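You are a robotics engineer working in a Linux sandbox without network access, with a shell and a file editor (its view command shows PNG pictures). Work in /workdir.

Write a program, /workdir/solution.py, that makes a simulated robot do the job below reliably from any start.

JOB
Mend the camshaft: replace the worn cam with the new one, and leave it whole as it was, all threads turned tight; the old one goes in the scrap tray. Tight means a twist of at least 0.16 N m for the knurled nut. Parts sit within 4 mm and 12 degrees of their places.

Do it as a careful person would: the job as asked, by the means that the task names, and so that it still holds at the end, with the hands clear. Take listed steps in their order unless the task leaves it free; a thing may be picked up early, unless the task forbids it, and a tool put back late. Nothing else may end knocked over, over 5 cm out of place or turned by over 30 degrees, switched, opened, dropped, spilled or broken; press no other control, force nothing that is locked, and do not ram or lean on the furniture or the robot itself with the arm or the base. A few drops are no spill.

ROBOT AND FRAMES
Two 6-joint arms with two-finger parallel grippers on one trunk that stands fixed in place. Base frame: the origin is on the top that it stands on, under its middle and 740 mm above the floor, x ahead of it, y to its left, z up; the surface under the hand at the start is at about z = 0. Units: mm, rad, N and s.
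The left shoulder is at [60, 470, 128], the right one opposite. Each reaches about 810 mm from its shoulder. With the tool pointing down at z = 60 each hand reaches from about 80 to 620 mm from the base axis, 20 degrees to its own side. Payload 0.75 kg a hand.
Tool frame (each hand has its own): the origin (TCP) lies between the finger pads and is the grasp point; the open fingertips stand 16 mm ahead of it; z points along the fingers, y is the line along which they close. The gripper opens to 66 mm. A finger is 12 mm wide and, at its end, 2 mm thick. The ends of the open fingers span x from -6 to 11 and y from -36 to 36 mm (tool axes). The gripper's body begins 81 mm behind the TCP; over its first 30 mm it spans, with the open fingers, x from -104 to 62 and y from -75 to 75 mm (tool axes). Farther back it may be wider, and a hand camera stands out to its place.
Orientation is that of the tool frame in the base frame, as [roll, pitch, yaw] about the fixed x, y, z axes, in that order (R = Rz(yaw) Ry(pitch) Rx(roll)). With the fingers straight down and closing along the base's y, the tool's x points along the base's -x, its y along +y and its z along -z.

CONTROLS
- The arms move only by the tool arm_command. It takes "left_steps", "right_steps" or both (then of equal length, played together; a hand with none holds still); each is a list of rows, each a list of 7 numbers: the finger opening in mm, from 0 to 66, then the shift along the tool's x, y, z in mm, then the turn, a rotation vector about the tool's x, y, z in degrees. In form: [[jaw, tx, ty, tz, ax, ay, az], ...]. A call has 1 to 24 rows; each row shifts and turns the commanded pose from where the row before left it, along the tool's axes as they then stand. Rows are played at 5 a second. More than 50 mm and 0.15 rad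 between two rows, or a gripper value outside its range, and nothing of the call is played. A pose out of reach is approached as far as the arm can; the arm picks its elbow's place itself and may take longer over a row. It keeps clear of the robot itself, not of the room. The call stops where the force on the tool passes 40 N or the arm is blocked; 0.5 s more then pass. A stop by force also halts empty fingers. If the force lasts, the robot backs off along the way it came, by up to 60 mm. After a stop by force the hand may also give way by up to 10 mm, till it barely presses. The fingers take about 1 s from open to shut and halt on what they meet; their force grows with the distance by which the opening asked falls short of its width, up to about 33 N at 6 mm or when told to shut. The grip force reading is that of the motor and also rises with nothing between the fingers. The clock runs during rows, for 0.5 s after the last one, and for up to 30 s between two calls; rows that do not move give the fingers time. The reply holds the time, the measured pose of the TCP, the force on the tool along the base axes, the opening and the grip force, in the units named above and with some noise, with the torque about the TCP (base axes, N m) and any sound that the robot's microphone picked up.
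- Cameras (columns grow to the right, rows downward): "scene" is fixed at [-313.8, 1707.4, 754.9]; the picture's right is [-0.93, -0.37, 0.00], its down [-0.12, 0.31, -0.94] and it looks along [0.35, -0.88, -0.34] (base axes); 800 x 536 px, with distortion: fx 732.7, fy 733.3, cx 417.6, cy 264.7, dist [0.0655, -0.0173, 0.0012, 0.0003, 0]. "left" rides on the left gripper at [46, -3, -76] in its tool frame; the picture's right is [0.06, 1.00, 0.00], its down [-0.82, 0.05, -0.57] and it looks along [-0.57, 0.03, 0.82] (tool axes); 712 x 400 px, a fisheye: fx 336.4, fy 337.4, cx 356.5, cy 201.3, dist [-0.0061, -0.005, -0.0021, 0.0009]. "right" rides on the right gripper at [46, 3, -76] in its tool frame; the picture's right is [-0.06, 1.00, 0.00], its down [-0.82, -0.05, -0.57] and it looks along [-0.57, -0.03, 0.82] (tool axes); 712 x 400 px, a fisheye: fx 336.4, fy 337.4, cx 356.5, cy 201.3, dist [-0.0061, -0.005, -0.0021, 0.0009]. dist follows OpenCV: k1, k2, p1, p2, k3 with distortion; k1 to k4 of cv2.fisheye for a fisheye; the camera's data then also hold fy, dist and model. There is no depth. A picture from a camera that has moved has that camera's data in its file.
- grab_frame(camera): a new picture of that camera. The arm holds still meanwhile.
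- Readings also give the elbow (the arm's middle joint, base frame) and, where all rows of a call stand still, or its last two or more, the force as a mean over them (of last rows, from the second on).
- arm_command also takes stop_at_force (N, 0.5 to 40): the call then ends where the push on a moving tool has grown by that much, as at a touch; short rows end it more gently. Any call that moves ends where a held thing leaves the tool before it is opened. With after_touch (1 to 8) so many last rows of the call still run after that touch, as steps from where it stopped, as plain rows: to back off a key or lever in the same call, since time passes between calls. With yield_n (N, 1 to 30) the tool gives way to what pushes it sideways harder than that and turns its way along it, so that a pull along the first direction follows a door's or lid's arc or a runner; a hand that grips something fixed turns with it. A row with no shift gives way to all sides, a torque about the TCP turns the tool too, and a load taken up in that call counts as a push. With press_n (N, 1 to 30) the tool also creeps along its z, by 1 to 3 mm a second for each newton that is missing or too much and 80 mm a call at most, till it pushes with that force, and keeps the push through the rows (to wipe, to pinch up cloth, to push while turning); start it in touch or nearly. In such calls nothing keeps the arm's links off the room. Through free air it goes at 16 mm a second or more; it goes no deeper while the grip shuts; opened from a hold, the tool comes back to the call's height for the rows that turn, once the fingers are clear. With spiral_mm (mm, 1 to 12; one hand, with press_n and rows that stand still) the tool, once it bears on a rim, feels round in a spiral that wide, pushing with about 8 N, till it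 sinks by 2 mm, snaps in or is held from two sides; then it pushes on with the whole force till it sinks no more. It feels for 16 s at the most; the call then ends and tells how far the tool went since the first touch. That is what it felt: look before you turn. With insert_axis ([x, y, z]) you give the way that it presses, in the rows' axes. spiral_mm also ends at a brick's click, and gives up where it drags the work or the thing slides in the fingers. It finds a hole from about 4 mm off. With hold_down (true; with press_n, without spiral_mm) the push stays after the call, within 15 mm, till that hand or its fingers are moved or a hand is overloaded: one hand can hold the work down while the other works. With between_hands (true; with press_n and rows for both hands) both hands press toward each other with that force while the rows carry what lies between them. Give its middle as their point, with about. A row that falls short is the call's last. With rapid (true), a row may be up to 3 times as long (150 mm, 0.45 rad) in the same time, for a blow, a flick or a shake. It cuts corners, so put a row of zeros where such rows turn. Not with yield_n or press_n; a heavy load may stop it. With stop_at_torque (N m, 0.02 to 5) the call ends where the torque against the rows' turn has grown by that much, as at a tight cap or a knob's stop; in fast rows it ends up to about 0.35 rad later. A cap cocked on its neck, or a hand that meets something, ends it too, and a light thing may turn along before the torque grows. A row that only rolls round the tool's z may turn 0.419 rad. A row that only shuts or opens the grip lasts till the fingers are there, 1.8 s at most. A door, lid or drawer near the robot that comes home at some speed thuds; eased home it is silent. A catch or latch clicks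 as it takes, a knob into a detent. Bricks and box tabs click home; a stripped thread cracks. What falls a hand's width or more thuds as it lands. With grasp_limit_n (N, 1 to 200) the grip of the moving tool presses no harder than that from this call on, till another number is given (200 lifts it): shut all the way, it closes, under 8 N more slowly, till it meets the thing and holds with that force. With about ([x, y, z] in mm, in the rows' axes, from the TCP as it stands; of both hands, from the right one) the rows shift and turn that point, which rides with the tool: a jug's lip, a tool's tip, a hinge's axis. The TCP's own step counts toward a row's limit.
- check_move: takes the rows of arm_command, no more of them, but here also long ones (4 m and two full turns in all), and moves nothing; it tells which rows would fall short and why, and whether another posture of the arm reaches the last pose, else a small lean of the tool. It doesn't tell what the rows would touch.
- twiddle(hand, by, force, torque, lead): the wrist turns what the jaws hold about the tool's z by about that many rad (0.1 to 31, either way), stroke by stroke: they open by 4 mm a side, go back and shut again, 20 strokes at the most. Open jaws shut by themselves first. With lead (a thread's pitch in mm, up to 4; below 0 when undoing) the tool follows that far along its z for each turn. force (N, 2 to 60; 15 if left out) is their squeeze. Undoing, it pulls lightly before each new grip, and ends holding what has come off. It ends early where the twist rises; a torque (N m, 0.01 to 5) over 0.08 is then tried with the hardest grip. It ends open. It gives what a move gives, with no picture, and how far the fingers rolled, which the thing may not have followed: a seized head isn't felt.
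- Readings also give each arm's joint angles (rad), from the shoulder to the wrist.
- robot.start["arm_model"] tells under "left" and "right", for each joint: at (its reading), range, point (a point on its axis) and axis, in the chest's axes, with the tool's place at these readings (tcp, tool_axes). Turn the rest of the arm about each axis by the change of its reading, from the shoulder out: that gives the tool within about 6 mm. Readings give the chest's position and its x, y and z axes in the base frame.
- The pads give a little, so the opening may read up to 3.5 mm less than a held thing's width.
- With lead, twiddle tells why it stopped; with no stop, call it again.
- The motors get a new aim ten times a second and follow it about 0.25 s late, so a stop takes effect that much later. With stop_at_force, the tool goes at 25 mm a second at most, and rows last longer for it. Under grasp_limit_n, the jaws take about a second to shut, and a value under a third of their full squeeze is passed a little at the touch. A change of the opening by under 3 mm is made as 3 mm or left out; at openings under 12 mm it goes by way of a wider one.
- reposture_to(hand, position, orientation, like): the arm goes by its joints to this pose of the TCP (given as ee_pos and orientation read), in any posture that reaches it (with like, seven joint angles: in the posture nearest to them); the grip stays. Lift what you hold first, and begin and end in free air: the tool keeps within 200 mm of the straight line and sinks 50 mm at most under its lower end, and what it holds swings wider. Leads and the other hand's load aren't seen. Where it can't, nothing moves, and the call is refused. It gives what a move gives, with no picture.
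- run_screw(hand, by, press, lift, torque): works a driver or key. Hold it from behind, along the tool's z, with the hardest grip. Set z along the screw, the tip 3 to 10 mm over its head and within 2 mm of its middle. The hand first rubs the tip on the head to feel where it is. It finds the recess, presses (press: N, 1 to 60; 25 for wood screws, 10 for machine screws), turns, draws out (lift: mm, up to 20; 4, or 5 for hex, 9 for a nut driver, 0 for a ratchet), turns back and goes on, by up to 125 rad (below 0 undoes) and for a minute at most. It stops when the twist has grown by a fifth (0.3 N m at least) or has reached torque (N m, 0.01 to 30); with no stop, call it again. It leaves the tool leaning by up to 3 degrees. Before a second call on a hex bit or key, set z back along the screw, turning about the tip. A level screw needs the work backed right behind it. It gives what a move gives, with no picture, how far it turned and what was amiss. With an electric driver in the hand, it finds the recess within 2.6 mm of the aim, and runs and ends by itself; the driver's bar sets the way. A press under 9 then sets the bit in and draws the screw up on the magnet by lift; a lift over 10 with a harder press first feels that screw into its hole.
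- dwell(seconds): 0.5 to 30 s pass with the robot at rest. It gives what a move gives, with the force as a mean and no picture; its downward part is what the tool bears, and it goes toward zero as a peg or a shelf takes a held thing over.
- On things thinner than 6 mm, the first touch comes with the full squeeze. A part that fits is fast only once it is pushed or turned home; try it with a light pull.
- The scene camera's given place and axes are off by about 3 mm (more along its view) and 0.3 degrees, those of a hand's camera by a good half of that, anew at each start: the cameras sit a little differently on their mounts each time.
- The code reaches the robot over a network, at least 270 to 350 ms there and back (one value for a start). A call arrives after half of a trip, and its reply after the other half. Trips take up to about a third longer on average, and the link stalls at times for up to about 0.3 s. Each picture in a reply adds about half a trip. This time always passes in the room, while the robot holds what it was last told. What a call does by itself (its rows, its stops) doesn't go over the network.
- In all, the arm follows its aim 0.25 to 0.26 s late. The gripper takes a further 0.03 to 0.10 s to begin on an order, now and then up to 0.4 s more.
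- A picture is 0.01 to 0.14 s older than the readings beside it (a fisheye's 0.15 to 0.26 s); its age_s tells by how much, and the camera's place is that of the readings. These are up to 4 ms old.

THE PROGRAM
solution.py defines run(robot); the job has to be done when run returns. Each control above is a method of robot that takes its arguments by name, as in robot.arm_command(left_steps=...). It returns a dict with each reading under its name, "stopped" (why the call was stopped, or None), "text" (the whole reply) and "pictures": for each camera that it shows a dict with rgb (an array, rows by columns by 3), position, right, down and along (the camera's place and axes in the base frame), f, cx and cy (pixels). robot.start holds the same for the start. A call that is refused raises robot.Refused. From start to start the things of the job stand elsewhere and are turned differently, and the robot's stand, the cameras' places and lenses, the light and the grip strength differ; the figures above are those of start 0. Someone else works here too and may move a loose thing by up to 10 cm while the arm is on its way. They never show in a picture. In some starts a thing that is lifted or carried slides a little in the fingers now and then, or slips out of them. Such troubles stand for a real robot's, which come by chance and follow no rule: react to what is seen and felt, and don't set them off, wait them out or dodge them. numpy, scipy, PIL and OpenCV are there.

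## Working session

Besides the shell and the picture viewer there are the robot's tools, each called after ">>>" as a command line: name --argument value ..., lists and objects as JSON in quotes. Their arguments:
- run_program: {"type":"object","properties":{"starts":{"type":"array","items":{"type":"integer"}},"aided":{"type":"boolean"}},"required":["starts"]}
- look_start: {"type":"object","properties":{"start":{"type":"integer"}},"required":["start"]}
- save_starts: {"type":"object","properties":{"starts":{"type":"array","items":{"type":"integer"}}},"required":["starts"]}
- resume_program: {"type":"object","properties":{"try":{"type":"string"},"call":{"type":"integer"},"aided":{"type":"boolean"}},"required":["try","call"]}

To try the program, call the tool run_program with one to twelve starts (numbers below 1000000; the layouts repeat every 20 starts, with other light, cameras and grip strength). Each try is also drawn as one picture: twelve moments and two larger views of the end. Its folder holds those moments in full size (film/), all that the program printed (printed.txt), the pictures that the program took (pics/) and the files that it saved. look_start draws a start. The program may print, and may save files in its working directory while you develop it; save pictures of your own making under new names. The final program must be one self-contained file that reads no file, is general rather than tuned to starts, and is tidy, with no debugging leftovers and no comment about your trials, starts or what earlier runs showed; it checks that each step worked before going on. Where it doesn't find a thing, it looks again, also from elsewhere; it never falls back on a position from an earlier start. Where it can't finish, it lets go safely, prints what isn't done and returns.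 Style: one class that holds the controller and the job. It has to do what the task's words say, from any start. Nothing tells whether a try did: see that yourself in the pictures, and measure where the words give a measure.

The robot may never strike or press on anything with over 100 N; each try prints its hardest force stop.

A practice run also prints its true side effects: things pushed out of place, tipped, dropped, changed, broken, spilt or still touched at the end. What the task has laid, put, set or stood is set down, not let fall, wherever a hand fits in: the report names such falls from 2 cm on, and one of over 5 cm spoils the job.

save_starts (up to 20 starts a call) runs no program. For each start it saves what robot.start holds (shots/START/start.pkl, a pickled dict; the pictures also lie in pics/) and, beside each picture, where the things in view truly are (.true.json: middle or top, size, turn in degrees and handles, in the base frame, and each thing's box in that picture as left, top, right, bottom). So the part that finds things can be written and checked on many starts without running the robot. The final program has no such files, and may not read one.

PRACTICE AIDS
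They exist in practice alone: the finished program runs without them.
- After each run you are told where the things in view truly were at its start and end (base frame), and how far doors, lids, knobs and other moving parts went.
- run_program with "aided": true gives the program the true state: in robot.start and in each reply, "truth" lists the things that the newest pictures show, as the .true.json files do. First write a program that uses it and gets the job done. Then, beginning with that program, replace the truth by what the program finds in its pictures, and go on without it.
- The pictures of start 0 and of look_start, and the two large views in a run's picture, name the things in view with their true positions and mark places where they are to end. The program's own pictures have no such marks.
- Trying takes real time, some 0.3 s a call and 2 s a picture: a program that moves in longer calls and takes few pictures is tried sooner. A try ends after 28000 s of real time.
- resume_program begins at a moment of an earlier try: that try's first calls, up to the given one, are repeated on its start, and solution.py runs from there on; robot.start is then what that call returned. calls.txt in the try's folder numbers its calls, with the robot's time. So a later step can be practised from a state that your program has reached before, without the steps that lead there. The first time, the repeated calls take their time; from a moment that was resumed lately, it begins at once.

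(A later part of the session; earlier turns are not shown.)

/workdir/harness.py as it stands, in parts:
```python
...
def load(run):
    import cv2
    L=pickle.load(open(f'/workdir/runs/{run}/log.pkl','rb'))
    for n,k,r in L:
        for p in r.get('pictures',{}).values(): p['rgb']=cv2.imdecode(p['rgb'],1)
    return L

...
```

>>> run_program --starts '[10000,10101,10202,10303,10404,10505,10606,10707,10808,10909,11010,11111]'

```text
start 10000: the program ran to its end; ended at 875 s after 442 calls; force stops 0; side effects: none; picture: runs/046_start10000/film.png
truly, at the start (base frame, mm): blue cam middle [241.0, 90.0, 65.0], turned -90.0 degrees; cam spacer middle [245.0, 90.0, 76.0], turned -90.0 degrees; white cam middle [247.0, 93.0, 86.0], turned 150.0 degrees; cam spacer middle [245.0, 90.0, 97.0], turned -90.0 degrees; new cam middle [215.0, -130.0, 6.0], turned 144.0 degrees; cam spacer middle [245.0, 90.0, 117.0], turned -90.0 degrees; green cam middle [243.0, 93.0, 128.0], turned -150.0 degrees; cam spacer middle [245.0, 90.0, 138.0], turned -90.0 degrees; yellow cam middle [243.0, 87.0, 149.0], turned -30.0 degrees; knurled nut middle [245.0, 90.0, 165.0], turned -90.0 degrees; worn cam middle [247.0, 87.0, 107.0], turned 30.0 degrees; scrap tray top [415.0, -130.0, 4.0], turned -110.0 degrees; cam switch housing middle [257.0, 90.0, 85.0], turned -90.0 degrees; scrap tray middle [415.0, -130.0, 18.0], turned -110.0 degrees; timing chart middle [410.0, 460.0, 133.0], turned -108.0 degrees
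truly, at the end (base frame, mm): blue cam middle [241.0, 90.0, 65.0], turned -90.0 degrees; cam spacer middle [245.0, 90.0, 76.0], turned -90.0 degrees; white cam middle [247.0, 94.0, 86.0], turned 150.0 degrees; cam spacer middle [245.0, 90.0, 97.0], turned -90.0 degrees; new cam middle [247.0, 87.0, 107.0], turned 31.0 degrees; cam spacer middle [245.0, 90.0, 118.0], turned -90.0 degrees; green cam middle [243.0, 94.0, 128.0], turned -150.0 degrees; cam spacer middle [245.0, 91.0, 139.0], turned -83.0 degrees; yellow cam middle [243.0, 86.0, 149.0], turned -31.0 degrees; knurled nut middle [245.0, 90.0, 163.0], turned 159.0 degrees; worn cam middle [426.0, -137.0, 10.0], turned 71.0 degrees; scrap tray top [415.0, -130.0, 4.0], turned -110.0 degrees; timing chart middle [410.0, 460.0, 133.0], turned -108.0 degrees

start 10101: the program ran to its end; ended at 825 s after 427 calls; force stops 0; side effects: none; picture: runs/046_start10101/film.png
truly, at the start (base frame, mm): blue cam middle [141.0, 40.0, 65.0], turned -90.0 degrees; white cam middle [147.0, 44.0, 86.0], turned 150.0 degrees; new cam middle [182.0, -136.0, 6.0], turned -77.0 degrees; green cam middle [143.0, 44.0, 128.0], turned -150.0 degrees; cam spacer middle [145.0, 40.0, 138.0], turned -90.0 degrees; yellow cam middle [143.0, 37.0, 149.0], turned -30.0 degrees; knurled nut middle [145.0, 40.0, 165.0], turned -90.0 degrees; worn cam middle [147.0, 37.0, 107.0], turned 30.0 degrees; scrap tray top [199.0, -305.0, 4.0], turned -102.0 degrees; cam switch housing middle [157.0, 40.0, 85.0], turned -90.0 degrees; scrap tray middle [199.0, -305.0, 18.0], turned -102.0 degrees; timing chart middle [407.0, 348.0, 133.0], turned -92.0 degrees
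truly, at the end (base frame, mm): blue cam middle [141.0, 40.0, 65.0], turned -90.0 degrees; cam spacer middle [145.0, 40.0, 76.0], turned -90.0 degrees; white cam middle [147.0, 43.0, 86.0], turned 150.0 degrees; cam spacer middle [145.0, 40.0, 97.0], turned -90.0 degrees; new cam middle [147.0, 37.0, 107.0], turned 30.0 degrees; cam spacer middle [144.0, 40.0, 117.0], turned -89.0 degrees; green cam middle [143.0, 44.0, 128.0], turned -149.0 degrees; cam spacer middle [144.0, 40.0, 138.0], turned -89.0 degrees; yellow cam middle [143.0, 37.0, 149.0], turned -30.0 degrees; knurled nut middle [145.0, 40.0, 165.0], turned -163.0 degrees; worn cam middle [203.0, -305.0, 10.0], turned 83.0 degrees; scrap tray top [200.0, -305.0, 4.0], turned -102.0 degrees; timing chart middle [407.0, 348.0, 133.0], turned -92.0 degrees; scrap tray middle [200.0, -305.0, 18.0], turned -102.0 degrees

start 10202: the program ran to its end; ended at 752 s after 402 calls; force stops 0; side effects: none; picture: runs/046_start10202/film.png
truly, at the start (base frame, mm): blue cam middle [291.0, 90.0, 65.0], turned -90.0 degrees; cam spacer middle [295.0, 90.0, 76.0], turned -90.0 degrees; white cam middle [297.0, 93.0, 86.0], turned 150.0 degrees; cam spacer middle [295.0, 90.0, 97.0], turned -90.0 degrees; new cam middle [116.0, -59.0, 6.0], turned 70.0 degrees; cam spacer middle [295.0, 90.0, 117.0], turned -90.0 degrees; green cam middle [293.0, 93.0, 128.0], turned -150.0 degrees; cam spacer middle [295.0, 90.0, 138.0], turned -90.0 degrees; yellow cam middle [293.0, 87.0, 149.0], turned -30.0 degrees; knurled nut middle [295.0, 90.0, 165.0], turned -90.0 degrees; worn cam middle [297.0, 87.0, 107.0], turned 30.0 degrees; scrap tray top [347.0, -124.0, 4.0], turned -108.0 degrees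; cam switch housing middle [307.0, 90.0, 85.0], turned -90.0 degrees; scrap tray middle [347.0, -124.0, 18.0], turned -108.0 degrees; timing chart middle [499.0, 443.0, 133.0], turned -83.0 degrees
truly, at the end (base frame, mm): blue cam middle [291.0, 90.0, 65.0], turned -90.0 degrees; cam spacer middle [295.0, 90.0, 76.0], turned -90.0 degrees; white cam middle [297.0, 94.0, 86.0], turned 150.0 degrees; cam spacer middle [295.0, 90.0, 97.0], turned -90.0 degrees; new cam middle [297.0, 87.0, 107.0], turned 31.0 degrees; cam spacer middle [295.0, 91.0, 117.0], turned -98.0 degrees; green cam middle [293.0, 94.0, 128.0], turned -150.0 degrees; cam spacer middle [295.0, 90.0, 138.0], turned -90.0 degrees; yellow cam middle [293.0, 87.0, 149.0], turned -30.0 degrees; knurled nut middle [295.0, 90.0, 165.0], turned -170.0 degrees; worn cam middle [351.0, -127.0, 10.0], turned 69.0 degrees; scrap tray top [347.0, -124.0, 4.0], turned -108.0 degrees; timing chart middle [499.0, 443.0, 133.0], turned -83.0 degrees

start 10303: the program ran to its end; ended at 843 s after 430 calls; force stops 0; side effects: none; picture: runs/046_start10303/film.png
truly, at the start (base frame, mm): blue cam middle [141.0, 90.0, 65.0], turned -90.0 degrees; cam spacer middle [145.0, 90.0, 76.0], turned -90.0 degrees; white cam middle [147.0, 93.0, 86.0], turned 150.0 degrees; cam spacer middle [145.0, 90.0, 97.0], turned -90.0 degrees; new cam middle [208.0, -44.0, 6.0], turned -105.0 degrees; cam spacer middle [145.0, 90.0, 117.0], turned -90.0 degrees; green cam middle [143.0, 93.0, 128.0], turned -150.0 degrees; cam spacer middle [145.0, 90.0, 138.0], turned -90.0 degrees; yellow cam middle [143.0, 87.0, 149.0], turned -30.0 degrees; knurled nut middle [145.0, 90.0, 165.0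], turned -90.0 degrees; worn cam middle [147.0, 87.0, 107.0], turned 30.0 degrees; scrap tray top [155.0, -231.0, 4.0], turned -22.0 degrees; cam switch housing middle [157.0, 90.0, 85.0], turned -90.0 degrees; timing chart middle [365.0, 450.0, 133.0], turned -99.0 degrees; scrap tray middle [155.0, -231.0, 18.0], turned -22.0 degrees
truly, at the end (base frame, mm): blue cam middle [141.0, 90.0, 65.0], turned -90.0 degrees; cam spacer middle [145.0, 90.0, 76.0], turned -90.0 degrees; white cam middle [147.0, 94.0, 86.0], turned 150.0 degrees; cam spacer middle [145.0, 90.0, 97.0], turned -90.0 degrees; new cam middle [147.0, 87.0, 107.0], turned 31.0 degrees; cam spacer middle [144.0, 90.0, 118.0], turned -90.0 degrees; green cam middle [143.0, 94.0, 128.0], turned -150.0 degrees; cam spacer middle [144.0, 90.0, 139.0], turned -90.0 degrees; yellow cam middle [143.0, 87.0, 149.0], turned -31.0 degrees; knurled nut middle [145.0, 90.0, 163.0], turned -80.0 degrees; worn cam middle [157.0, -227.0, 10.0], turned 161.0 degrees; scrap tray top [155.0, -231.0, 4.0], turned -22.0 degrees; timing chart middle [365.0, 450.0, 133.0], turned -99.0 degrees; scrap tray middle [155.0, -231.0, 18.0], turned -22.0 degrees

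start 10404: the program ran to its end; ended at 826 s after 417 calls; force stops 0; side effects: none; picture: runs/046_start10404/film.png
truly, at the start (base frame, mm): blue cam middle [191.0, 90.0, 65.0], turned -90.0 degrees; cam spacer middle [195.0, 90.0, 76.0], turned -90.0 degrees; white cam middle [197.0, 93.0, 86.0], turned 150.0 degrees; cam spacer middle [195.0, 90.0, 97.0], turned -90.0 degrees; new cam middle [40.0, -146.0, 6.0], turned -8.0 degrees; cam spacer middle [195.0, 90.0, 117.0], turned -90.0 degrees; green cam middle [193.0, 93.0, 128.0], turned -150.0 degrees; cam spacer middle [195.0, 90.0, 138.0], turned -90.0 degrees; yellow cam middle [193.0, 87.0, 149.0], turned -30.0 degrees; knurled nut middle [195.0, 90.0, 165.0], turned -90.0 degrees; worn cam middle [197.0, 87.0, 107.0], turned 30.0 degrees; scrap tray top [370.0, -232.0, 4.0], turned -75.0 degrees; timing chart middle [437.0, 343.0, 133.0], turned -92.0 degrees; cam switch housing middle [207.0, 90.0, 85.0], turned -90.0 degrees; scrap tray middle [370.0, -232.0, 18.0], turned -75.0 degrees
truly, at the end (base frame, mm): blue cam middle [191.0, 90.0, 65.0], turned -90.0 degrees; cam spacer middle [195.0, 90.0, 76.0], turned -90.0 degrees; white cam middle [197.0, 94.0, 86.0], turned 150.0 degrees; cam spacer middle [195.0, 90.0, 97.0], turned -90.0 degrees; new cam middle [197.0, 87.0, 107.0], turned 31.0 degrees; cam spacer middle [195.0, 90.0, 117.0], turned -99.0 degrees; green cam middle [193.0, 94.0, 128.0], turned -150.0 degrees; cam spacer middle [194.0, 90.0, 138.0], turned -82.0 degrees; yellow cam middle [193.0, 87.0, 149.0], turned -31.0 degrees; knurled nut middle [195.0, 90.0, 165.0], turned -146.0 degrees; worn cam middle [380.0, -232.0, 10.0], turned 101.0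 degrees; timing chart middle [437.0, 343.0, 133.0], turned -92.0 degrees; scrap tray middle [370.0, -232.0, 18.0], turned -75.0 degrees

start 10505: the program ran to its end; ended at 975 s after 520 calls; force stops 0; side effects: none; picture: runs/046_start10505/film.png
truly, at the start (base frame, mm): blue cam middle [241.0, -10.0, 65.0], turned -90.0 degrees; cam spacer middle [245.0, -10.0, 76.0], turned -90.0 degrees; white cam middle [247.0, -7.0, 86.0], turned 150.0 degrees; cam spacer middle [245.0, -10.0, 97.0], turned -90.0 degrees; new cam middle [190.0, -198.0, 6.0], turned -7.0 degrees; cam spacer middle [245.0, -10.0, 117.0], turned -90.0 degrees; green cam middle [243.0, -7.0, 128.0], turned -150.0 degrees; cam spacer middle [245.0, -10.0, 138.0], turned -90.0 degrees; yellow cam middle [243.0, -13.0, 149.0], turned -30.0 degrees; knurled nut middle [245.0, -10.0, 165.0], turned -90.0 degrees; worn cam middle [247.0, -13.0, 107.0], turned 30.0 degrees; scrap tray top [366.0, -218.0, 4.0], turned -122.0 degrees; scrap tray middle [366.0, -218.0, 18.0], turned -122.0 degrees; cam switch housing middle [257.0, -10.0, 85.0], turned -90.0 degrees; timing chart middle [494.0, 265.0, 133.0], turned -93.0 degrees
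truly, at the end (base frame, mm): blue cam middle [242.0, -25.0, 65.0], turned -87.0 degrees; cam spacer middle [246.0, -25.0, 76.0], turned -87.0 degrees; white cam middle [248.0, -22.0, 86.0], turned 153.0 degrees; cam spacer middle [246.0, -25.0, 97.0], turned -87.0 degrees; new cam middle [248.0, -28.0, 107.0], turned 34.0 degrees; cam spacer middle [246.0, -25.0, 117.0], turned -87.0 degrees; green cam middle [244.0, -22.0, 128.0], turned -146.0 degrees; cam spacer middle [245.0, -25.0, 138.0], turned -86.0 degrees; yellow cam middle [244.0, -29.0, 149.0], turned -27.0 degrees; knurled nut middle [246.0, -25.0, 165.0], turned 84.0 degrees; worn cam middle [368.0, -220.0, 10.0], turned 55.0 degrees; timing chart middle [494.0, 265.0, 133.0], turned -93.0 degrees; scrap tray middle [366.0, -218.0, 18.0], turned -122.0 degrees

start 10606: the program ran to its end; ended at 823 s after 428 calls; force stops 0; side effects: none; picture: runs/046_start10606/film.png
truly, at the start (base frame, mm): blue cam middle [291.0, 90.0, 65.0], turned -90.0 degrees; white cam middle [297.0, 94.0, 86.0], turned 150.0 degrees; new cam middle [156.0, -110.0, 6.0], turned -67.0 degrees; green cam middle [293.0, 94.0, 128.0], turned -150.0 degrees; yellow cam middle [293.0, 87.0, 149.0], turned -30.0 degrees; knurled nut middle [295.0, 90.0, 165.0], turned -90.0 degrees; worn cam middle [297.0, 87.0, 107.0], turned 30.0 degrees; scrap tray top [456.0, -100.0, 4.0], turned -77.0 degrees; cam switch housing middle [307.0, 90.0, 85.0], turned -90.0 degrees; scrap tray middle [456.0, -100.0, 18.0], turned -77.0 degrees; timing chart middle [457.0, 430.0, 133.0], turned -76.0 degrees
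truly, at the end (base frame, mm): blue cam middle [291.0, 90.0, 65.0], turned -90.0 degrees; white cam middle [297.0, 94.0, 86.0], turned 150.0 degrees; new cam middle [297.0, 87.0, 107.0], turned 31.0 degrees; green cam middle [293.0, 94.0, 128.0], turned -150.0 degrees; yellow cam middle [293.0, 87.0, 149.0], turned -31.0 degrees; knurled nut middle [295.0, 90.0, 163.0], turned -107.0 degrees; worn cam middle [460.0, -100.0, 10.0], turned 101.0 degrees; scrap tray top [456.0, -100.0, 4.0], turned -77.0 degrees; timing chart middle [457.0, 430.0, 133.0], turned -76.0 degrees

start 10707: the program ran to its end; ended at 879 s after 466 calls; force stops 0; side effects: none; picture: runs/046_start10707/film.png
truly, at the start (base frame, mm): blue cam middle [291.0, 90.0, 65.0], turned -90.0 degrees; cam spacer middle [295.0, 90.0, 76.0], turned -90.0 degrees; white cam middle [297.0, 93.0, 86.0], turned 150.0 degrees; cam spacer middle [295.0, 90.0, 97.0], turned -90.0 degrees; new cam middle [391.0, -35.0, 6.0], turned -90.0 degrees; cam spacer middle [295.0, 90.0, 117.0], turned -90.0 degrees; green cam middle [293.0, 93.0, 128.0], turned -150.0 degrees; yellow cam middle [293.0, 87.0, 149.0], turned -30.0 degrees; knurled nut middle [295.0, 90.0, 165.0], turned -90.0 degrees; worn cam middle [297.0, 87.0, 107.0], turned 30.0 degrees; scrap tray top [351.0, -221.0, 4.0], turned -106.0 degrees; cam switch housing middle [307.0, 90.0, 85.0], turned -90.0 degrees; scrap tray middle [351.0, -221.0, 18.0], turned -106.0 degrees; timing chart middle [540.0, 404.0, 133.0], turned -94.0 degrees
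truly, at the end (base frame, mm): blue cam middle [291.0, 90.0, 65.0], turned -90.0 degrees; cam spacer middle [295.0, 90.0, 76.0], turned -90.0 degrees; white cam middle [297.0, 93.0, 86.0], turned 150.0 degrees; cam spacer middle [295.0, 90.0, 97.0], turned -90.0 degrees; new cam middle [297.0, 86.0, 107.0], turned 31.0 degrees; cam spacer middle [295.0, 90.0, 117.0], turned -169.0 degrees; green cam middle [293.0, 93.0, 128.0], turned -150.0 degrees; yellow cam middle [293.0, 87.0, 149.0], turned -31.0 degrees; knurled nut middle [295.0, 90.0, 165.0], turned -156.0 degrees; worn cam middle [352.0, -223.0, 10.0], turned 70.0 degrees; scrap tray top [351.0, -221.0, 4.0], turned -106.0 degrees; timing chart middle [540.0, 404.0, 133.0], turned -94.0 degrees; scrap tray middle [351.0, -221.0, 18.0], turned -106.0 degrees

start 10808: the program ran to its end; ended at 836 s after 434 calls; force stops 0; side effects: none; picture: runs/046_start10808/film.png
truly, at the start (base frame, mm): blue cam middle [141.0, 40.0, 65.0], turned -90.0 degrees; white cam middle [147.0, 44.0, 86.0], turned 150.0 degrees; new cam middle [142.0, -124.0, 6.0], turned 80.0 degrees; green cam middle [143.0, 44.0, 128.0], turned -150.0 degrees; yellow cam middle [143.0, 37.0, 149.0], turned -30.0 degrees; knurled nut middle [145.0, 40.0, 165.0], turned -90.0 degrees; worn cam middle [147.0, 37.0, 107.0], turned 30.0 degrees; scrap tray top [312.0, -246.0, 4.0], turned -88.0 degrees; timing chart middle [293.0, 411.0, 133.0], turned -93.0 degrees; scrap tray middle [312.0, -246.0, 18.0], turned -88.0 degrees; cam switch housing middle [157.0, 40.0, 85.0], turned -90.0 degrees
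truly, at the end (base frame, mm): blue cam middle [141.0, 40.0, 65.0], turned -90.0 degrees; cam spacer middle [145.0, 40.0, 76.0], turned -90.0 degrees; white cam middle [147.0, 44.0, 86.0], turned 150.0 degrees; cam spacer middle [145.0, 40.0, 97.0], turned -90.0 degrees; new cam middle [147.0, 37.0, 107.0], turned 31.0 degrees; cam spacer middle [145.0, 40.0, 118.0], turned -91.0 degrees; green cam middle [143.0, 44.0, 128.0], turned -150.0 degrees; yellow cam middle [143.0, 37.0, 149.0], turned -31.0 degrees; knurled nut middle [145.0, 40.0, 163.0], turned 173.0 degrees; worn cam middle [317.0, -244.0, 10.0], turned 121.0 degrees; scrap tray top [312.0, -246.0, 4.0], turned -88.0 degrees; timing chart middle [293.0, 411.0, 133.0], turned -93.0 degrees; scrap tray middle [312.0, -246.0, 18.0], turned -88.0 degrees

start 10909: the program ran to its end; ended at 838 s after 423 calls; force stops 0; side effects: none; picture: runs/046_start10909/film.png
truly, at the start (base frame, mm): blue cam middle [291.0, 90.0, 65.0], turned -90.0 degrees; cam spacer middle [295.0, 90.0, 76.0], turned -90.0 degrees; white cam middle [297.0, 94.0, 86.0], turned 150.0 degrees; cam spacer middle [295.0, 90.0, 97.0], turned -90.0 degrees; new cam middle [95.0, -140.0, 6.0], turned 40.0 degrees; cam spacer middle [295.0, 90.0, 117.0], turned -90.0 degrees; green cam middle [293.0, 94.0, 128.0], turned -150.0 degrees; cam spacer middle [295.0, 90.0, 138.0], turned -90.0 degrees; yellow cam middle [293.0, 87.0, 149.0], turned -30.0 degrees; knurled nut middle [295.0, 90.0, 165.0], turned -90.0 degrees; worn cam middle [297.0, 87.0, 107.0], turned 30.0 degrees; scrap tray top [349.0, -173.0, 4.0], turned -79.0 degrees; cam switch housing middle [307.0, 90.0, 85.0], turned -90.0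 degrees; scrap tray middle [349.0, -173.0, 18.0], turned -79.0 degrees; timing chart middle [497.0, 413.0, 133.0], turned -93.0 degrees
truly, at the end (base frame, mm): blue cam middle [291.0, 90.0, 65.0], turned -90.0 degrees; cam spacer middle [295.0, 90.0, 76.0], turned -90.0 degrees; white cam middle [297.0, 94.0, 86.0], turned 150.0 degrees; cam spacer middle [295.0, 90.0, 97.0], turned -90.0 degrees; new cam middle [297.0, 86.0, 107.0], turned 30.0 degrees; cam spacer middle [295.0, 90.0, 117.0], turned -90.0 degrees; green cam middle [293.0, 93.0, 128.0], turned -150.0 degrees; cam spacer middle [294.0, 90.0, 138.0], turned -90.0 degrees; yellow cam middle [293.0, 86.0, 149.0], turned -30.0 degrees; knurled nut middle [295.0, 90.0, 165.0], turned -165.0 degrees; worn cam middle [360.0, -173.0, 10.0], turned 109.0 degrees; scrap tray top [349.0, -173.0, 4.0], turned -79.0 degrees; timing chart middle [497.0, 413.0, 133.0], turned -93.0 degrees; scrap tray middle [349.0, -173.0, 18.0], turned -79.0 degrees

start 11010: the program ran to its end; ended at 827 s after 416 calls; force stops 0; side effects: none; picture: runs/046_start11010/film.png
truly, at the start (base frame, mm): blue cam middle [241.0, 90.0, 65.0], turned -90.0 degrees; cam spacer middle [245.0, 90.0, 76.0], turned -90.0 degrees; white cam middle [247.0, 94.0, 86.0], turned 150.0 degrees; cam spacer middle [245.0, 90.0, 97.0], turned -90.0 degrees; new cam middle [386.0, -98.0, 6.0], turned 2.0 degrees; cam spacer middle [245.0, 90.0, 117.0], turned -90.0 degrees; green cam middle [243.0, 94.0, 128.0], turned -150.0 degrees; cam spacer middle [245.0, 90.0, 138.0], turned -90.0 degrees; yellow cam middle [243.0, 87.0, 149.0], turned -30.0 degrees; knurled nut middle [245.0, 90.0, 165.0],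 turned -90.0 degrees; worn cam middle [247.0, 87.0, 107.0], turned 30.0 degrees; scrap tray top [417.0, -235.0, 4.0], turned -60.0 degrees; cam switch housing middle [257.0, 90.0, 85.0], turned -90.0 degrees; scrap tray middle [417.0, -235.0, 18.0], turned -60.0 degrees; timing chart middle [415.0, 418.0, 133.0], turned -101.0 degrees
truly, at the end (base frame, mm): blue cam middle [241.0, 90.0, 65.0], turned -90.0 degrees; cam spacer middle [245.0, 90.0, 76.0], turned -90.0 degrees; white cam middle [247.0, 94.0, 86.0], turned 150.0 degrees; cam spacer middle [245.0, 90.0, 97.0], turned -90.0 degrees; new cam middle [247.0, 87.0, 107.0], turned 31.0 degrees; cam spacer middle [244.0, 90.0, 118.0], turned -89.0 degrees; green cam middle [243.0, 94.0, 128.0], turned -150.0 degrees; cam spacer middle [244.0, 90.0, 139.0], turned -91.0 degrees; yellow cam middle [243.0, 87.0, 149.0], turned -31.0 degrees; knurled nut middle [245.0, 90.0, 163.0], turned 149.0 degrees; worn cam middle [423.0, -236.0, 10.0], turned 122.0 degrees; scrap tray top [417.0, -235.0, 4.0], turned -60.0 degrees; timing chart middle [415.0, 418.0, 133.0], turned -101.0 degrees; scrap tray middle [417.0, -235.0, 18.0], turned -60.0 degrees

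start 11111: the program ran to its end; ended at 734 s after 388 calls; force stops 0; side effects: none; picture: runs/046_start11111/film.png
truly, at the start (base frame, mm): blue cam middle [241.0, 90.0, 65.0], turned -90.0 degrees; cam spacer middle [245.0, 90.0, 76.0], turned -90.0 degrees; white cam middle [247.0, 93.0, 86.0], turned 150.0 degrees; cam spacer middle [245.0, 90.0, 97.0], turned -90.0 degrees; new cam middle [155.0, -82.0, 6.0], turned -75.0 degrees; cam spacer middle [245.0, 90.0, 117.0], turned -90.0 degrees; green cam middle [243.0, 93.0, 128.0], turned -150.0 degrees; cam spacer middle [245.0, 90.0, 138.0], turned -90.0 degrees; yellow cam middle [243.0, 87.0, 149.0], turned -30.0 degrees; knurled nut middle [245.0, 90.0, 165.0], turned -90.0 degrees; worn cam middle [247.0, 87.0, 107.0], turned 30.0 degrees; scrap tray top [423.0, -234.0, 4.0], turned -125.0 degrees; cam switch housing middle [257.0, 90.0, 85.0], turned -90.0 degrees; timing chart middle [484.0, 448.0, 133.0], turned -87.0 degrees; scrap tray middle [423.0, -234.0, 18.0], turned -125.0 degrees
truly, at the end (base frame, mm): blue cam middle [241.0, 90.0, 65.0], turned -90.0 degrees; cam spacer middle [245.0, 90.0, 76.0], turned -90.0 degrees; white cam middle [247.0, 94.0, 86.0], turned 150.0 degrees; cam spacer middle [245.0, 90.0, 97.0], turned -90.0 degrees; new cam middle [247.0, 87.0, 107.0], turned 31.0 degrees; cam spacer middle [245.0, 91.0, 117.0], turned -91.0 degrees; green cam middle [243.0, 93.0, 128.0], turned -150.0 degrees; cam spacer middle [245.0, 91.0, 138.0], turned -90.0 degrees; yellow cam middle [243.0, 87.0, 149.0], turned -31.0 degrees; knurled nut middle [245.0, 90.0, 165.0], turned -157.0 degrees; worn cam middle [427.0, -233.0, 10.0], turned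 60.0 degrees; scrap tray top [423.0, -234.0, 4.0], turned -125.0 degrees; timing chart middle [484.0, 448.0, 133.0], turned -87.0 degrees; scrap tray middle [423.0, -234.0, 18.0], turned -125.0 degrees
```

View /workdir/runs/046_start10505/film.png

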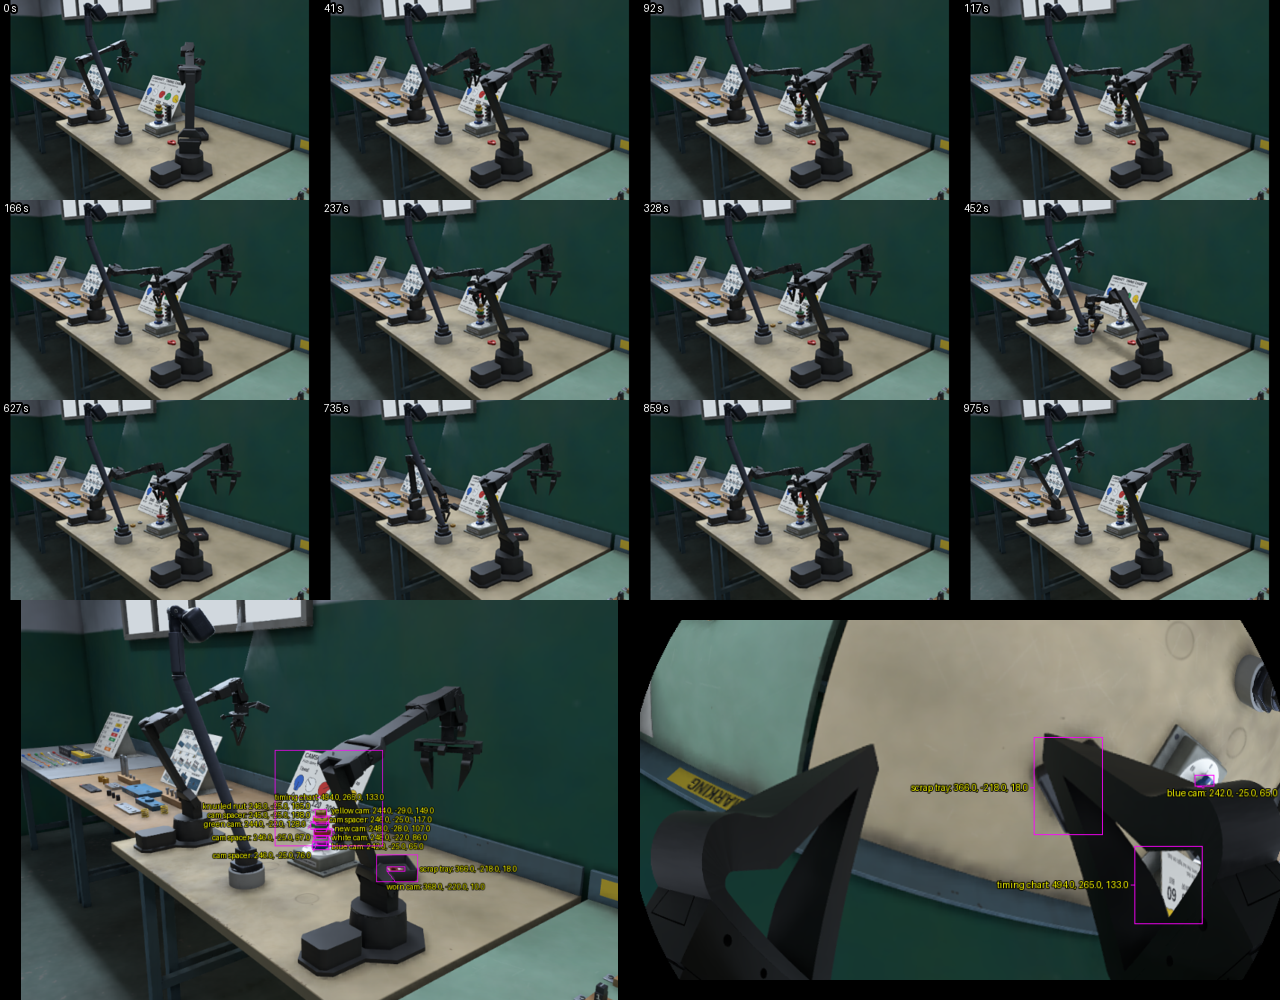

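```bash
cd /workdir && ls runs/046_start10505 runs/046_start10505/film; for d in runs/046_*; do echo "$d printed: [$(cat $d/printed.txt | head -3)]"; done; head -5 runs/046_start10505/calls.txt | cut -c1-300; cat chk.py
```

```text
runs/046_start10505:
calls.txt
film
film.png
pics
printed.txt
solution.py

runs/046_start10505/film:
00_0s.png
01_41s.png
02_92s.png
03_117s.png
04_166s.png
05_237s.png
06_328s.png
07_452s.png
08_627s.png
09_735s.png
10_859s.png
11_975s.png
runs/046_start10000 printed: []
runs/046_start10101 printed: []
runs/046_start10202 printed: []
runs/046_start10303 printed: []
runs/046_start10404 printed: []
runs/046_start10505 printed: []
runs/046_start10606 printed: []
runs/046_start10707 printed: []
runs/046_start10808 printed: []
runs/046_start10909 printed: []
runs/046_start11010 printed: []
runs/046_start11111 printed: []
1 1.0 s reposture_to
2 3.7 s arm_command
3 4.8 s reposture_to
4 6.9 s arm_command
5 9.8 s arm_command
import sys,pickle,glob,re,numpy as np
for d in sorted(sum([glob.glob('runs/%s_*/log.pkl'%a) for a in sys.argv[1:]],[])):
    L=pickle.load(open(d,'rb')); run=d.split('/')[1]; txt=open(d.replace('log.pkl','out.txt')).read()
    heard=[(i,r['heard']) for i,(n,k,r) in enumerate(L) if r.get('heard')]
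    stops=[(i,str(r['stopped'])[:25]) for i,(n,k,r) in enumerate(L) if r.get('stopped') and not k.get('stop_at_torque') and not k.get('spiral_mm')]
    last={}
    for n,k,r in L:
        for t in r.get('truth',[]):
            if 'centre' in t and 'spacer' not in t['name']: last[t['name']]=t
    sp=next(([(t['centre'][2],t['yaw']) for t in r['truth'] if 'spacer' in t['name'] and t['centre'][2]>110] for n,k,r in L[::-1] if sum('spacer' in t['name'] and t['centre'][2]>110 for t in r.get('truth',[]))==2),None)
    T=[round(r['left_torque'][2],2) for n,k,r in L[-16:] if r.get('left_torque',[0,0,0])[2]>0.3]
    cnt={w:len(re.findall(w,txt)) for w in ('DROPPED','find_again','find_housing_again','feel_on_shaft','examine')}
    print(run,len(L),'spiral',sum('spiral_mm' in k for n,k,r in L),{k:v for k,v in cnt.items() if v},heard or '',stops or '',sp,'T',T)
```

```bash
cd /workdir && ls runs/046_start10505/pics | grep png | tr '\n' ' '; echo; cat runs/046_start10505/pics/$(ls runs/046_start10505/pics | grep json | tail -1) | head -c 900; echo; grep -v arm_command runs/046_start10505/calls.txt | grep -v grab_frame; cat dev.py; cat tr.py
```

```text
000_left.png 000_right.png 000_scene.png 007_right.png 008_right.png 011_right.png 013_right.png 016_right.png 018_right.png 022_left.png 023_left.png 026_left.png 028_left.png 031_left.png 033_left.png 036_left.png 039_left.png 116_left.png 119_left.png 121_left.png 151_left.png 160_left.png 162_left.png 173_left.png 182_left.png 193_left.png 202_left.png 204_left.png 217_left.png 224_left.png 235_left.png 244_left.png 246_left.png 258_left.png 269_right.png 278_right.png 286_right.png 289_right.png 296_right.png 298_right.png 300_right.png 302_right.png 307_right.png 311_right.png 321_right.png 331_left.png 342_left.png 359_left.png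 362_left.png 372_left.png 384_left.png 386_left.png 396_left.png 412_left.png 415_left.png 425_left.png 436_left.png 438_left.png 449_left.png 465_left.png 470_left.png 478_left.png 487_left.png 489_left.png 
{"position": [174.4, -28.6, 293.4], "right": [-0.106, 0.9936, -0.0377], "down": [0.7898, 0.1072, 0.6039], "along": [0.6041, 0.0343, -0.7961], "f": 336.4, "cx": 356.5, "cy": 201.3, "fy": 337.4, "dist": [-0.0061, -0.005, -0.0021, 0.0009], "model": "fisheye", "age_s": 0.19}
1 1.0 s reposture_to
3 4.8 s reposture_to
88 188.6 s reposture_to
501 946.4 s reposture_to
for f in ('core','harness','trace'): exec(open('/workdir/%s.py'%f).read())
def run(robot): main(robot,body)
TAIL=0
def body(r):
    j=CamshaftRepair(r); trace(j); j.run()
import sys
from harness import load
L=load(sys.argv[1]); last=None
for m,(n,k,r) in enumerate(L):
    t=[(t['centre'],t['yaw'],t['tilt']) for t in r.get('truth',[]) if sys.argv[2] in t['name'] and 'centre' in t and (len(sys.argv)<4 or t['centre'][2]<int(sys.argv[3]))]
    if t and t!=last or r.get('heard'): print(m,t,r.get('left_width'),r.get('heard') or '',end=' | ')
    last=t or last
```

```bash
cd /workdir && cat > t27.py <<'E'
import sys,glob,json,cv2,numpy as np
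d=sys.argv[1]; lo,hi=int(sys.argv[2]),int(sys.argv[3])
fs=[f for f in sorted(glob.glob(d+'/pics/*.png')) if lo<=int(f.split('/')[-1][:3])<=hi and 'scene' not in f]
ims=[]
for f in fs:
    im=cv2.resize(cv2.imread(f),(427,240)); j=json.load(open(f[:-4]+'.json'))
    cv2.putText(im,f.split('/')[-1][:-4]+' '+str([round(v) for v in j['position']]),(3,14),0,0.45,(0,255,255),1); ims.append(im)
while len(ims)%4: ims.append(ims[0]*0)
cv2.imwrite(sys.argv[4],np.vstack([np.hstack(ims[i:i+4]) for i in range(0,len(ims),4)]))
E
python3 t27.py runs/046_start10505 240 365 m1.png; python3 t27.py runs/046_start10505 30 245 m2.png; python3 t27.py runs/046_start10505 365 500 m3.png
```

```text
(no output)
```

View /workdir/m1.png

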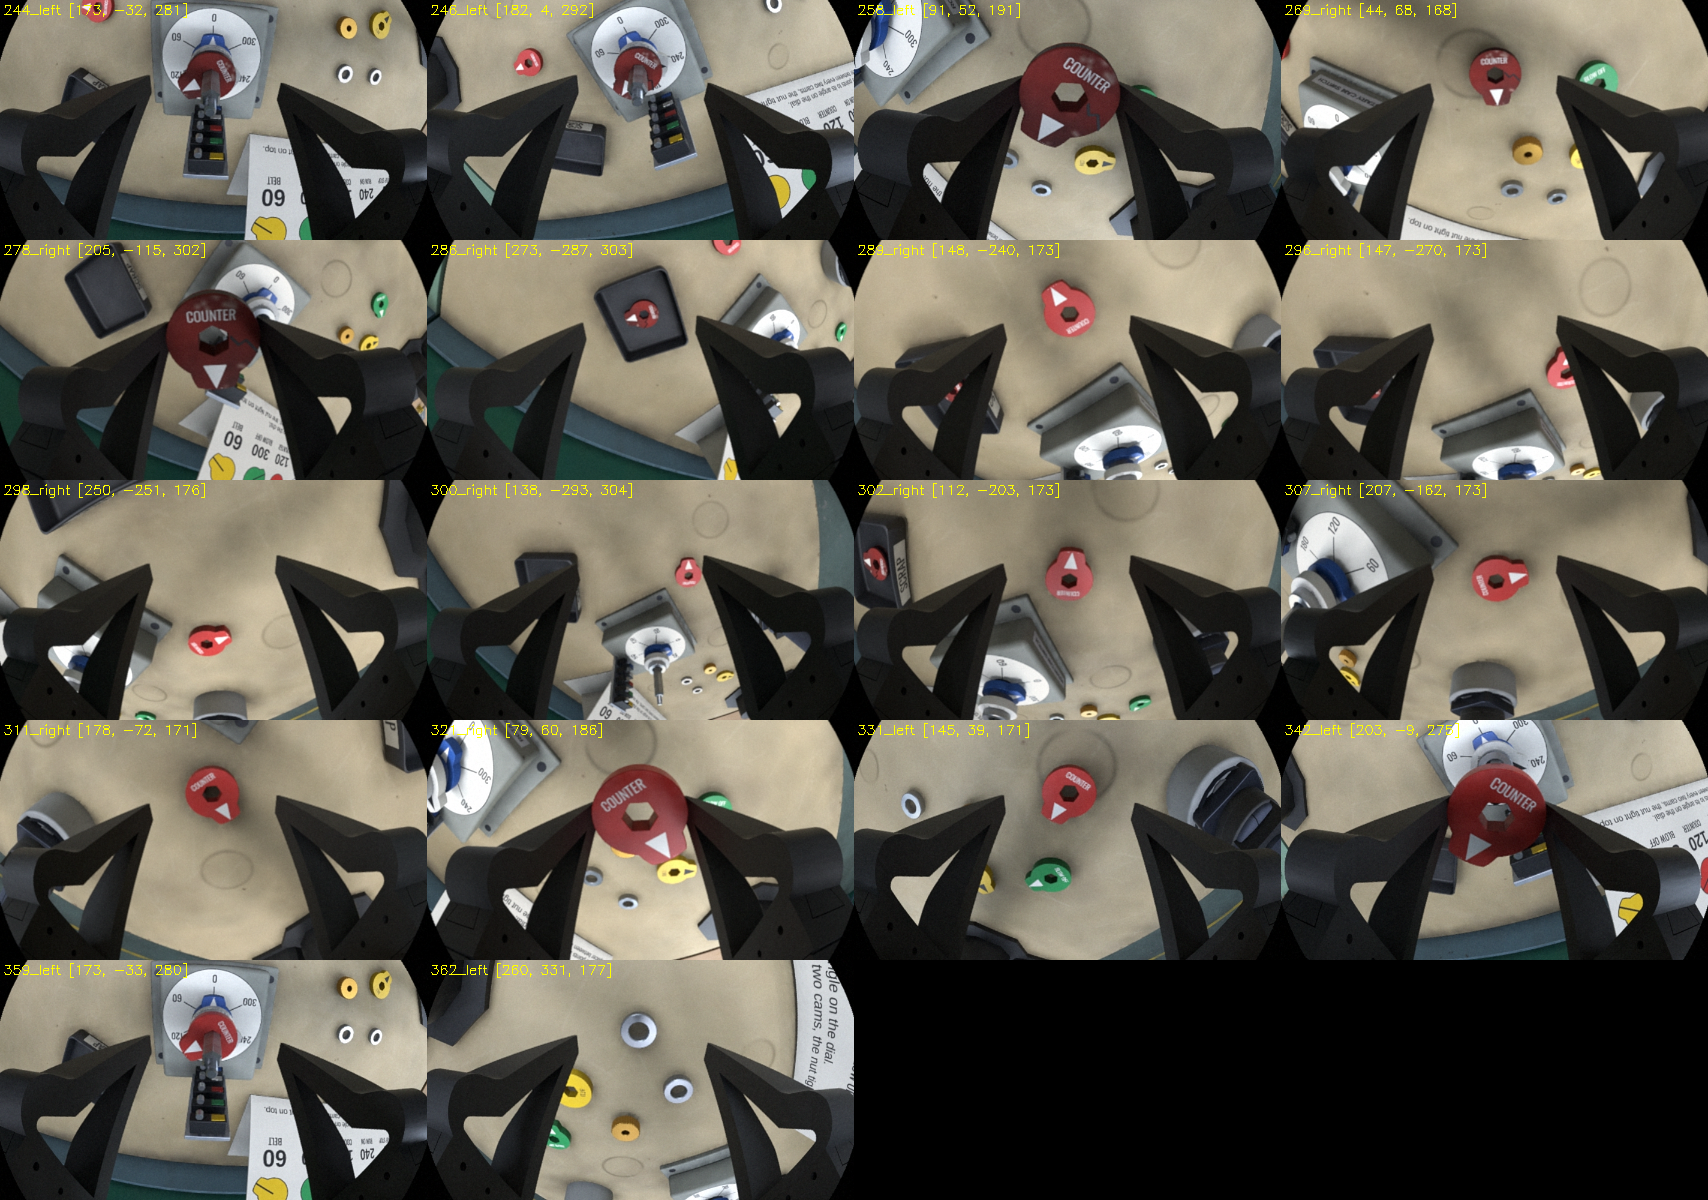

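View /workdir/m2.png

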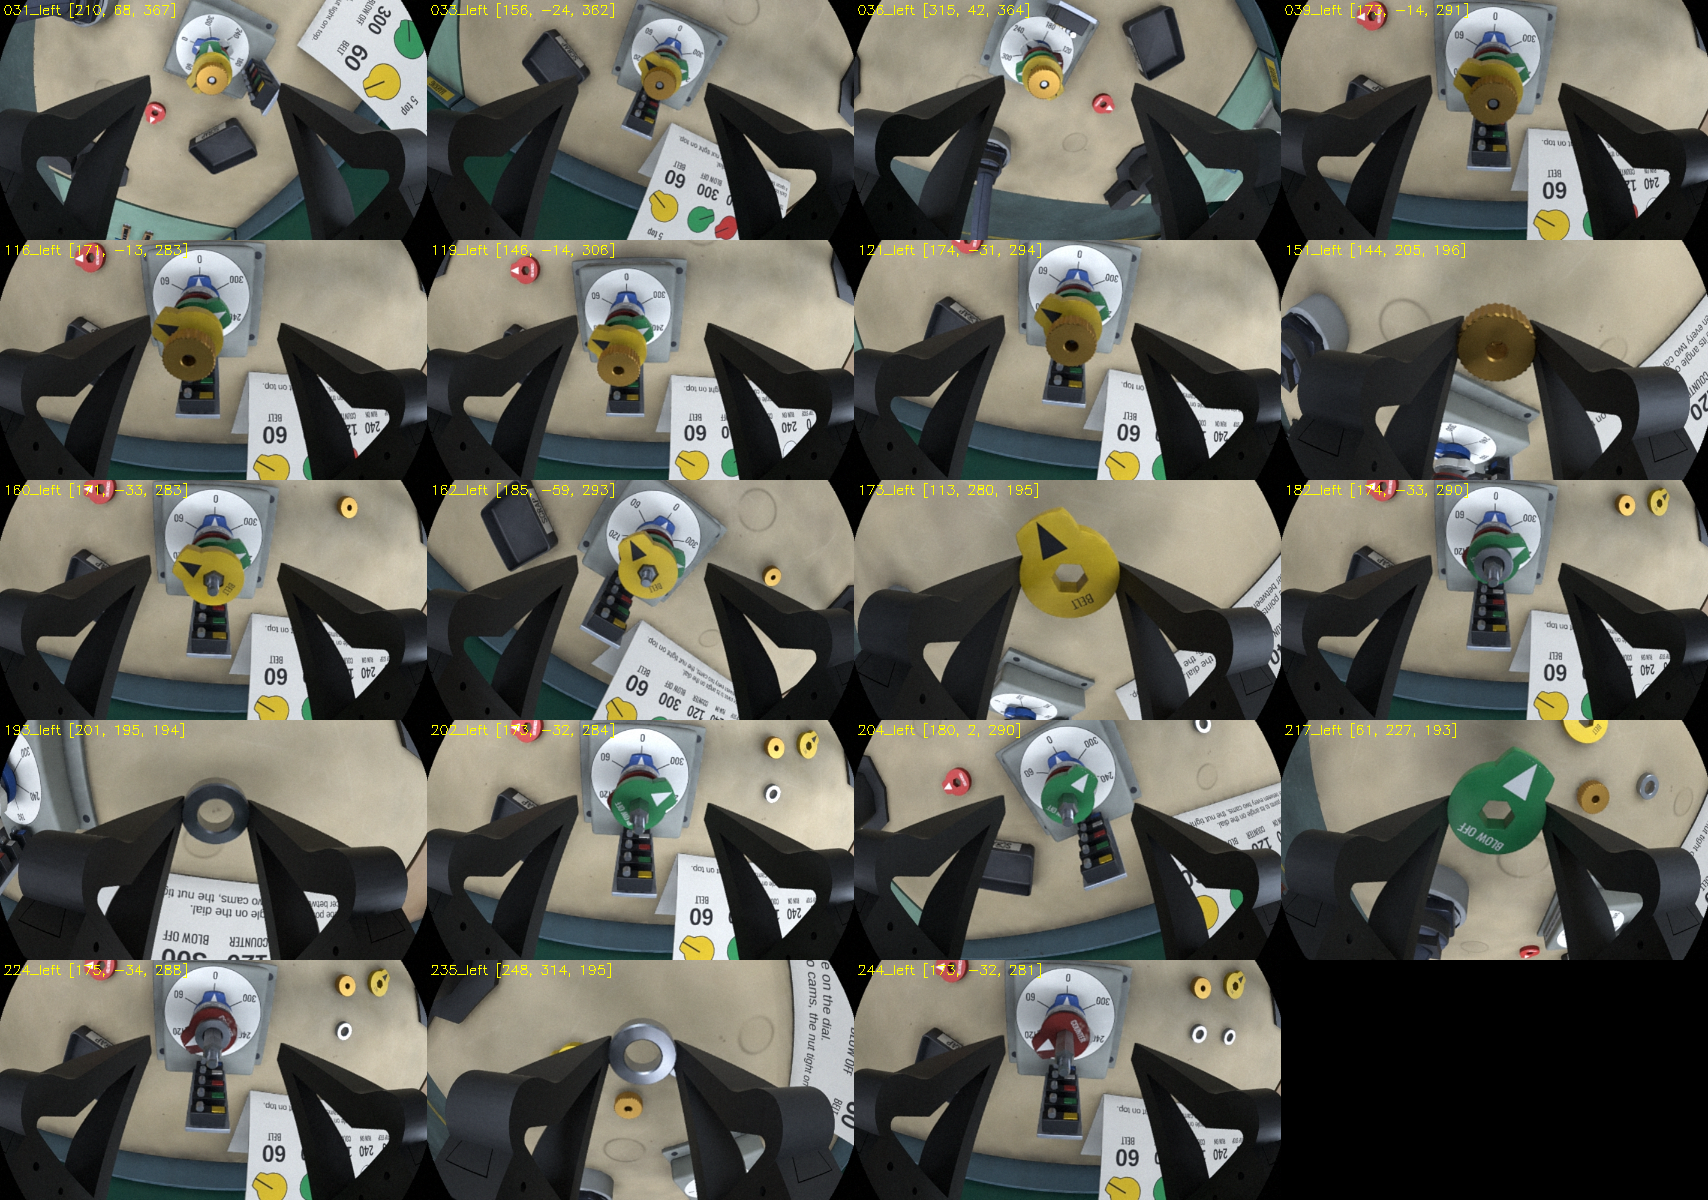

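```bash
cd /workdir && sed -n 36,122p runs/046_start10505/calls.txt | tr '\n' ';'; echo; sed -n 36,100p runs/046_start10000/calls.txt | tr '\n' ';'; for d in runs/046_*; do echo $d $(grep reposture $d/calls.txt | cut -d' ' -f1 | tr '\n' ' '); done
```

```text
36 76.0 s arm_command;37 78.0 s arm_command;38 80.9 s arm_command;39 82.6 s arm_command;40 83.6 s arm_command;41 84.7 s arm_command;42 86.0 s arm_command;43 89.7 s arm_command;44 91.8 s arm_command;45 95.5 s arm_command;46 97.0 s arm_command;47 98.1 s arm_command;48 99.4 s arm_command;49 103.1 s arm_command;50 105.2 s arm_command;51 109.0 s arm_command;52 110.4 s arm_command;53 111.5 s arm_command;54 113.0 s arm_command;55 116.7 s arm_command;56 118.5 s arm_command;57 122.3 s arm_command;58 124.0 s arm_command;59 125.2 s arm_command;60 126.7 s arm_command;61 130.6 s arm_command;62 132.7 s arm_command;63 136.4 s arm_command;64 138.1 s arm_command;65 139.2 s arm_command;66 140.4 s arm_command;67 144.1 s arm_command;68 145.4 s arm_command;69 149.1 s arm_command;70 150.6 s arm_command;71 151.7 s arm_command;72 153.0 s arm_command;73 156.7 s arm_command;74 158.4 s arm_command;75 162.1 s arm_command;76 163.7 s arm_command;77 164.8 s arm_command;78 165.9 s arm_command;79 167.5 s arm_command;80 171.1 s arm_command;81 172.8 s arm_command;82 176.5 s arm_command;83 178.2 s arm_command;84 179.4 s arm_command;85 181.2 s arm_command;86 185.4 s arm_command;87 187.4 s arm_command;88 188.6 s reposture_to;89 190.3 s arm_command;90 192.6 s arm_command;91 196.3 s arm_command;92 196.7 s grab_frame;93 198.4 s arm_command;94 198.8 s grab_frame;95 200.8 s arm_command;96 201.1 s grab_frame;97 203.1 s arm_command;98 204.5 s arm_command;99 205.7 s arm_command;100 207.4 s arm_command;101 208.6 s arm_command;102 210.5 s arm_command;103 213.4 s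 arm_command;104 214.9 s arm_command;105 216.2 s arm_command;106 217.5 s arm_command;107 219.0 s arm_command;108 222.7 s arm_command;109 224.4 s arm_command;110 228.2 s arm_command;111 229.7 s arm_command;112 230.8 s arm_command;113 231.9 s arm_command;114 233.2 s arm_command;115 236.9 s arm_command;116 238.7 s arm_command;117 240.4 s arm_command;118 242.2 s arm_command;119 243.3 s arm_command;120 248.4 s arm_command;121 250.3 s arm_command;122 250.7 s grab_frame;
36 80.1 s arm_command;37 81.8 s arm_command;38 82.9 s arm_command;39 84.7 s arm_command;40 88.4 s arm_command;41 89.7 s arm_command;42 93.4 s arm_command;43 94.9 s arm_command;44 96.0 s arm_command;45 97.5 s arm_command;46 101.2 s arm_command;47 102.5 s arm_command;48 106.2 s arm_command;49 107.6 s arm_command;50 108.7 s arm_command;51 110.1 s arm_command;52 113.8 s arm_command;53 115.1 s arm_command;54 118.9 s arm_command;55 120.4 s arm_command;56 121.5 s arm_command;57 122.8 s arm_command;58 126.5 s arm_command;59 127.8 s arm_command;60 131.5 s arm_command;61 133.1 s arm_command;62 134.2 s arm_command;63 135.9 s arm_command;64 139.5 s arm_command;65 140.8 s arm_command;66 144.4 s arm_command;67 146.0 s arm_command;68 147.1 s arm_command;69 148.6 s arm_command;70 152.3 s arm_command;71 153.6 s arm_command;72 157.3 s arm_command;73 158.8 s arm_command;74 159.8 s arm_command;75 161.2 s arm_command;76 164.9 s arm_command;77 166.2 s arm_command;78 170.0 s arm_command;79 171.5 s arm_command;80 172.6 s arm_command;81 174.1 s arm_command;82 177.8 s arm_command;83 179.4 s arm_command;84 181.0 s arm_command;85 186.6 s arm_command;86 188.5 s arm_command;87 188.9 s grab_frame;88 191.3 s arm_command;89 193.0 s arm_command;90 194.1 s arm_command;91 195.4 s arm_command;92 197.1 s arm_command;93 199.3 s arm_command;94 202.2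 s arm_command;95 202.5 s grab_frame;96 205.1 s arm_command;97 205.6 s grab_frame;98 207.4 s arm_command;99 209.1 s arm_command;100 210.7 s arm_command;runs/046_start10000 1 3 426
runs/046_start10101 1 3 408
runs/046_start10202 1 3 295 389
runs/046_start10303 1 3 417
runs/046_start10404 1 3 403
runs/046_start10505 1 3 88 501
runs/046_start10606 1 3 344 413
runs/046_start10707 1 3 159 453
runs/046_start10808 1 3 349 419
runs/046_start10909 1 3 352 407
runs/046_start11010 1 3 402
runs/046_start11111 1 3 376
```

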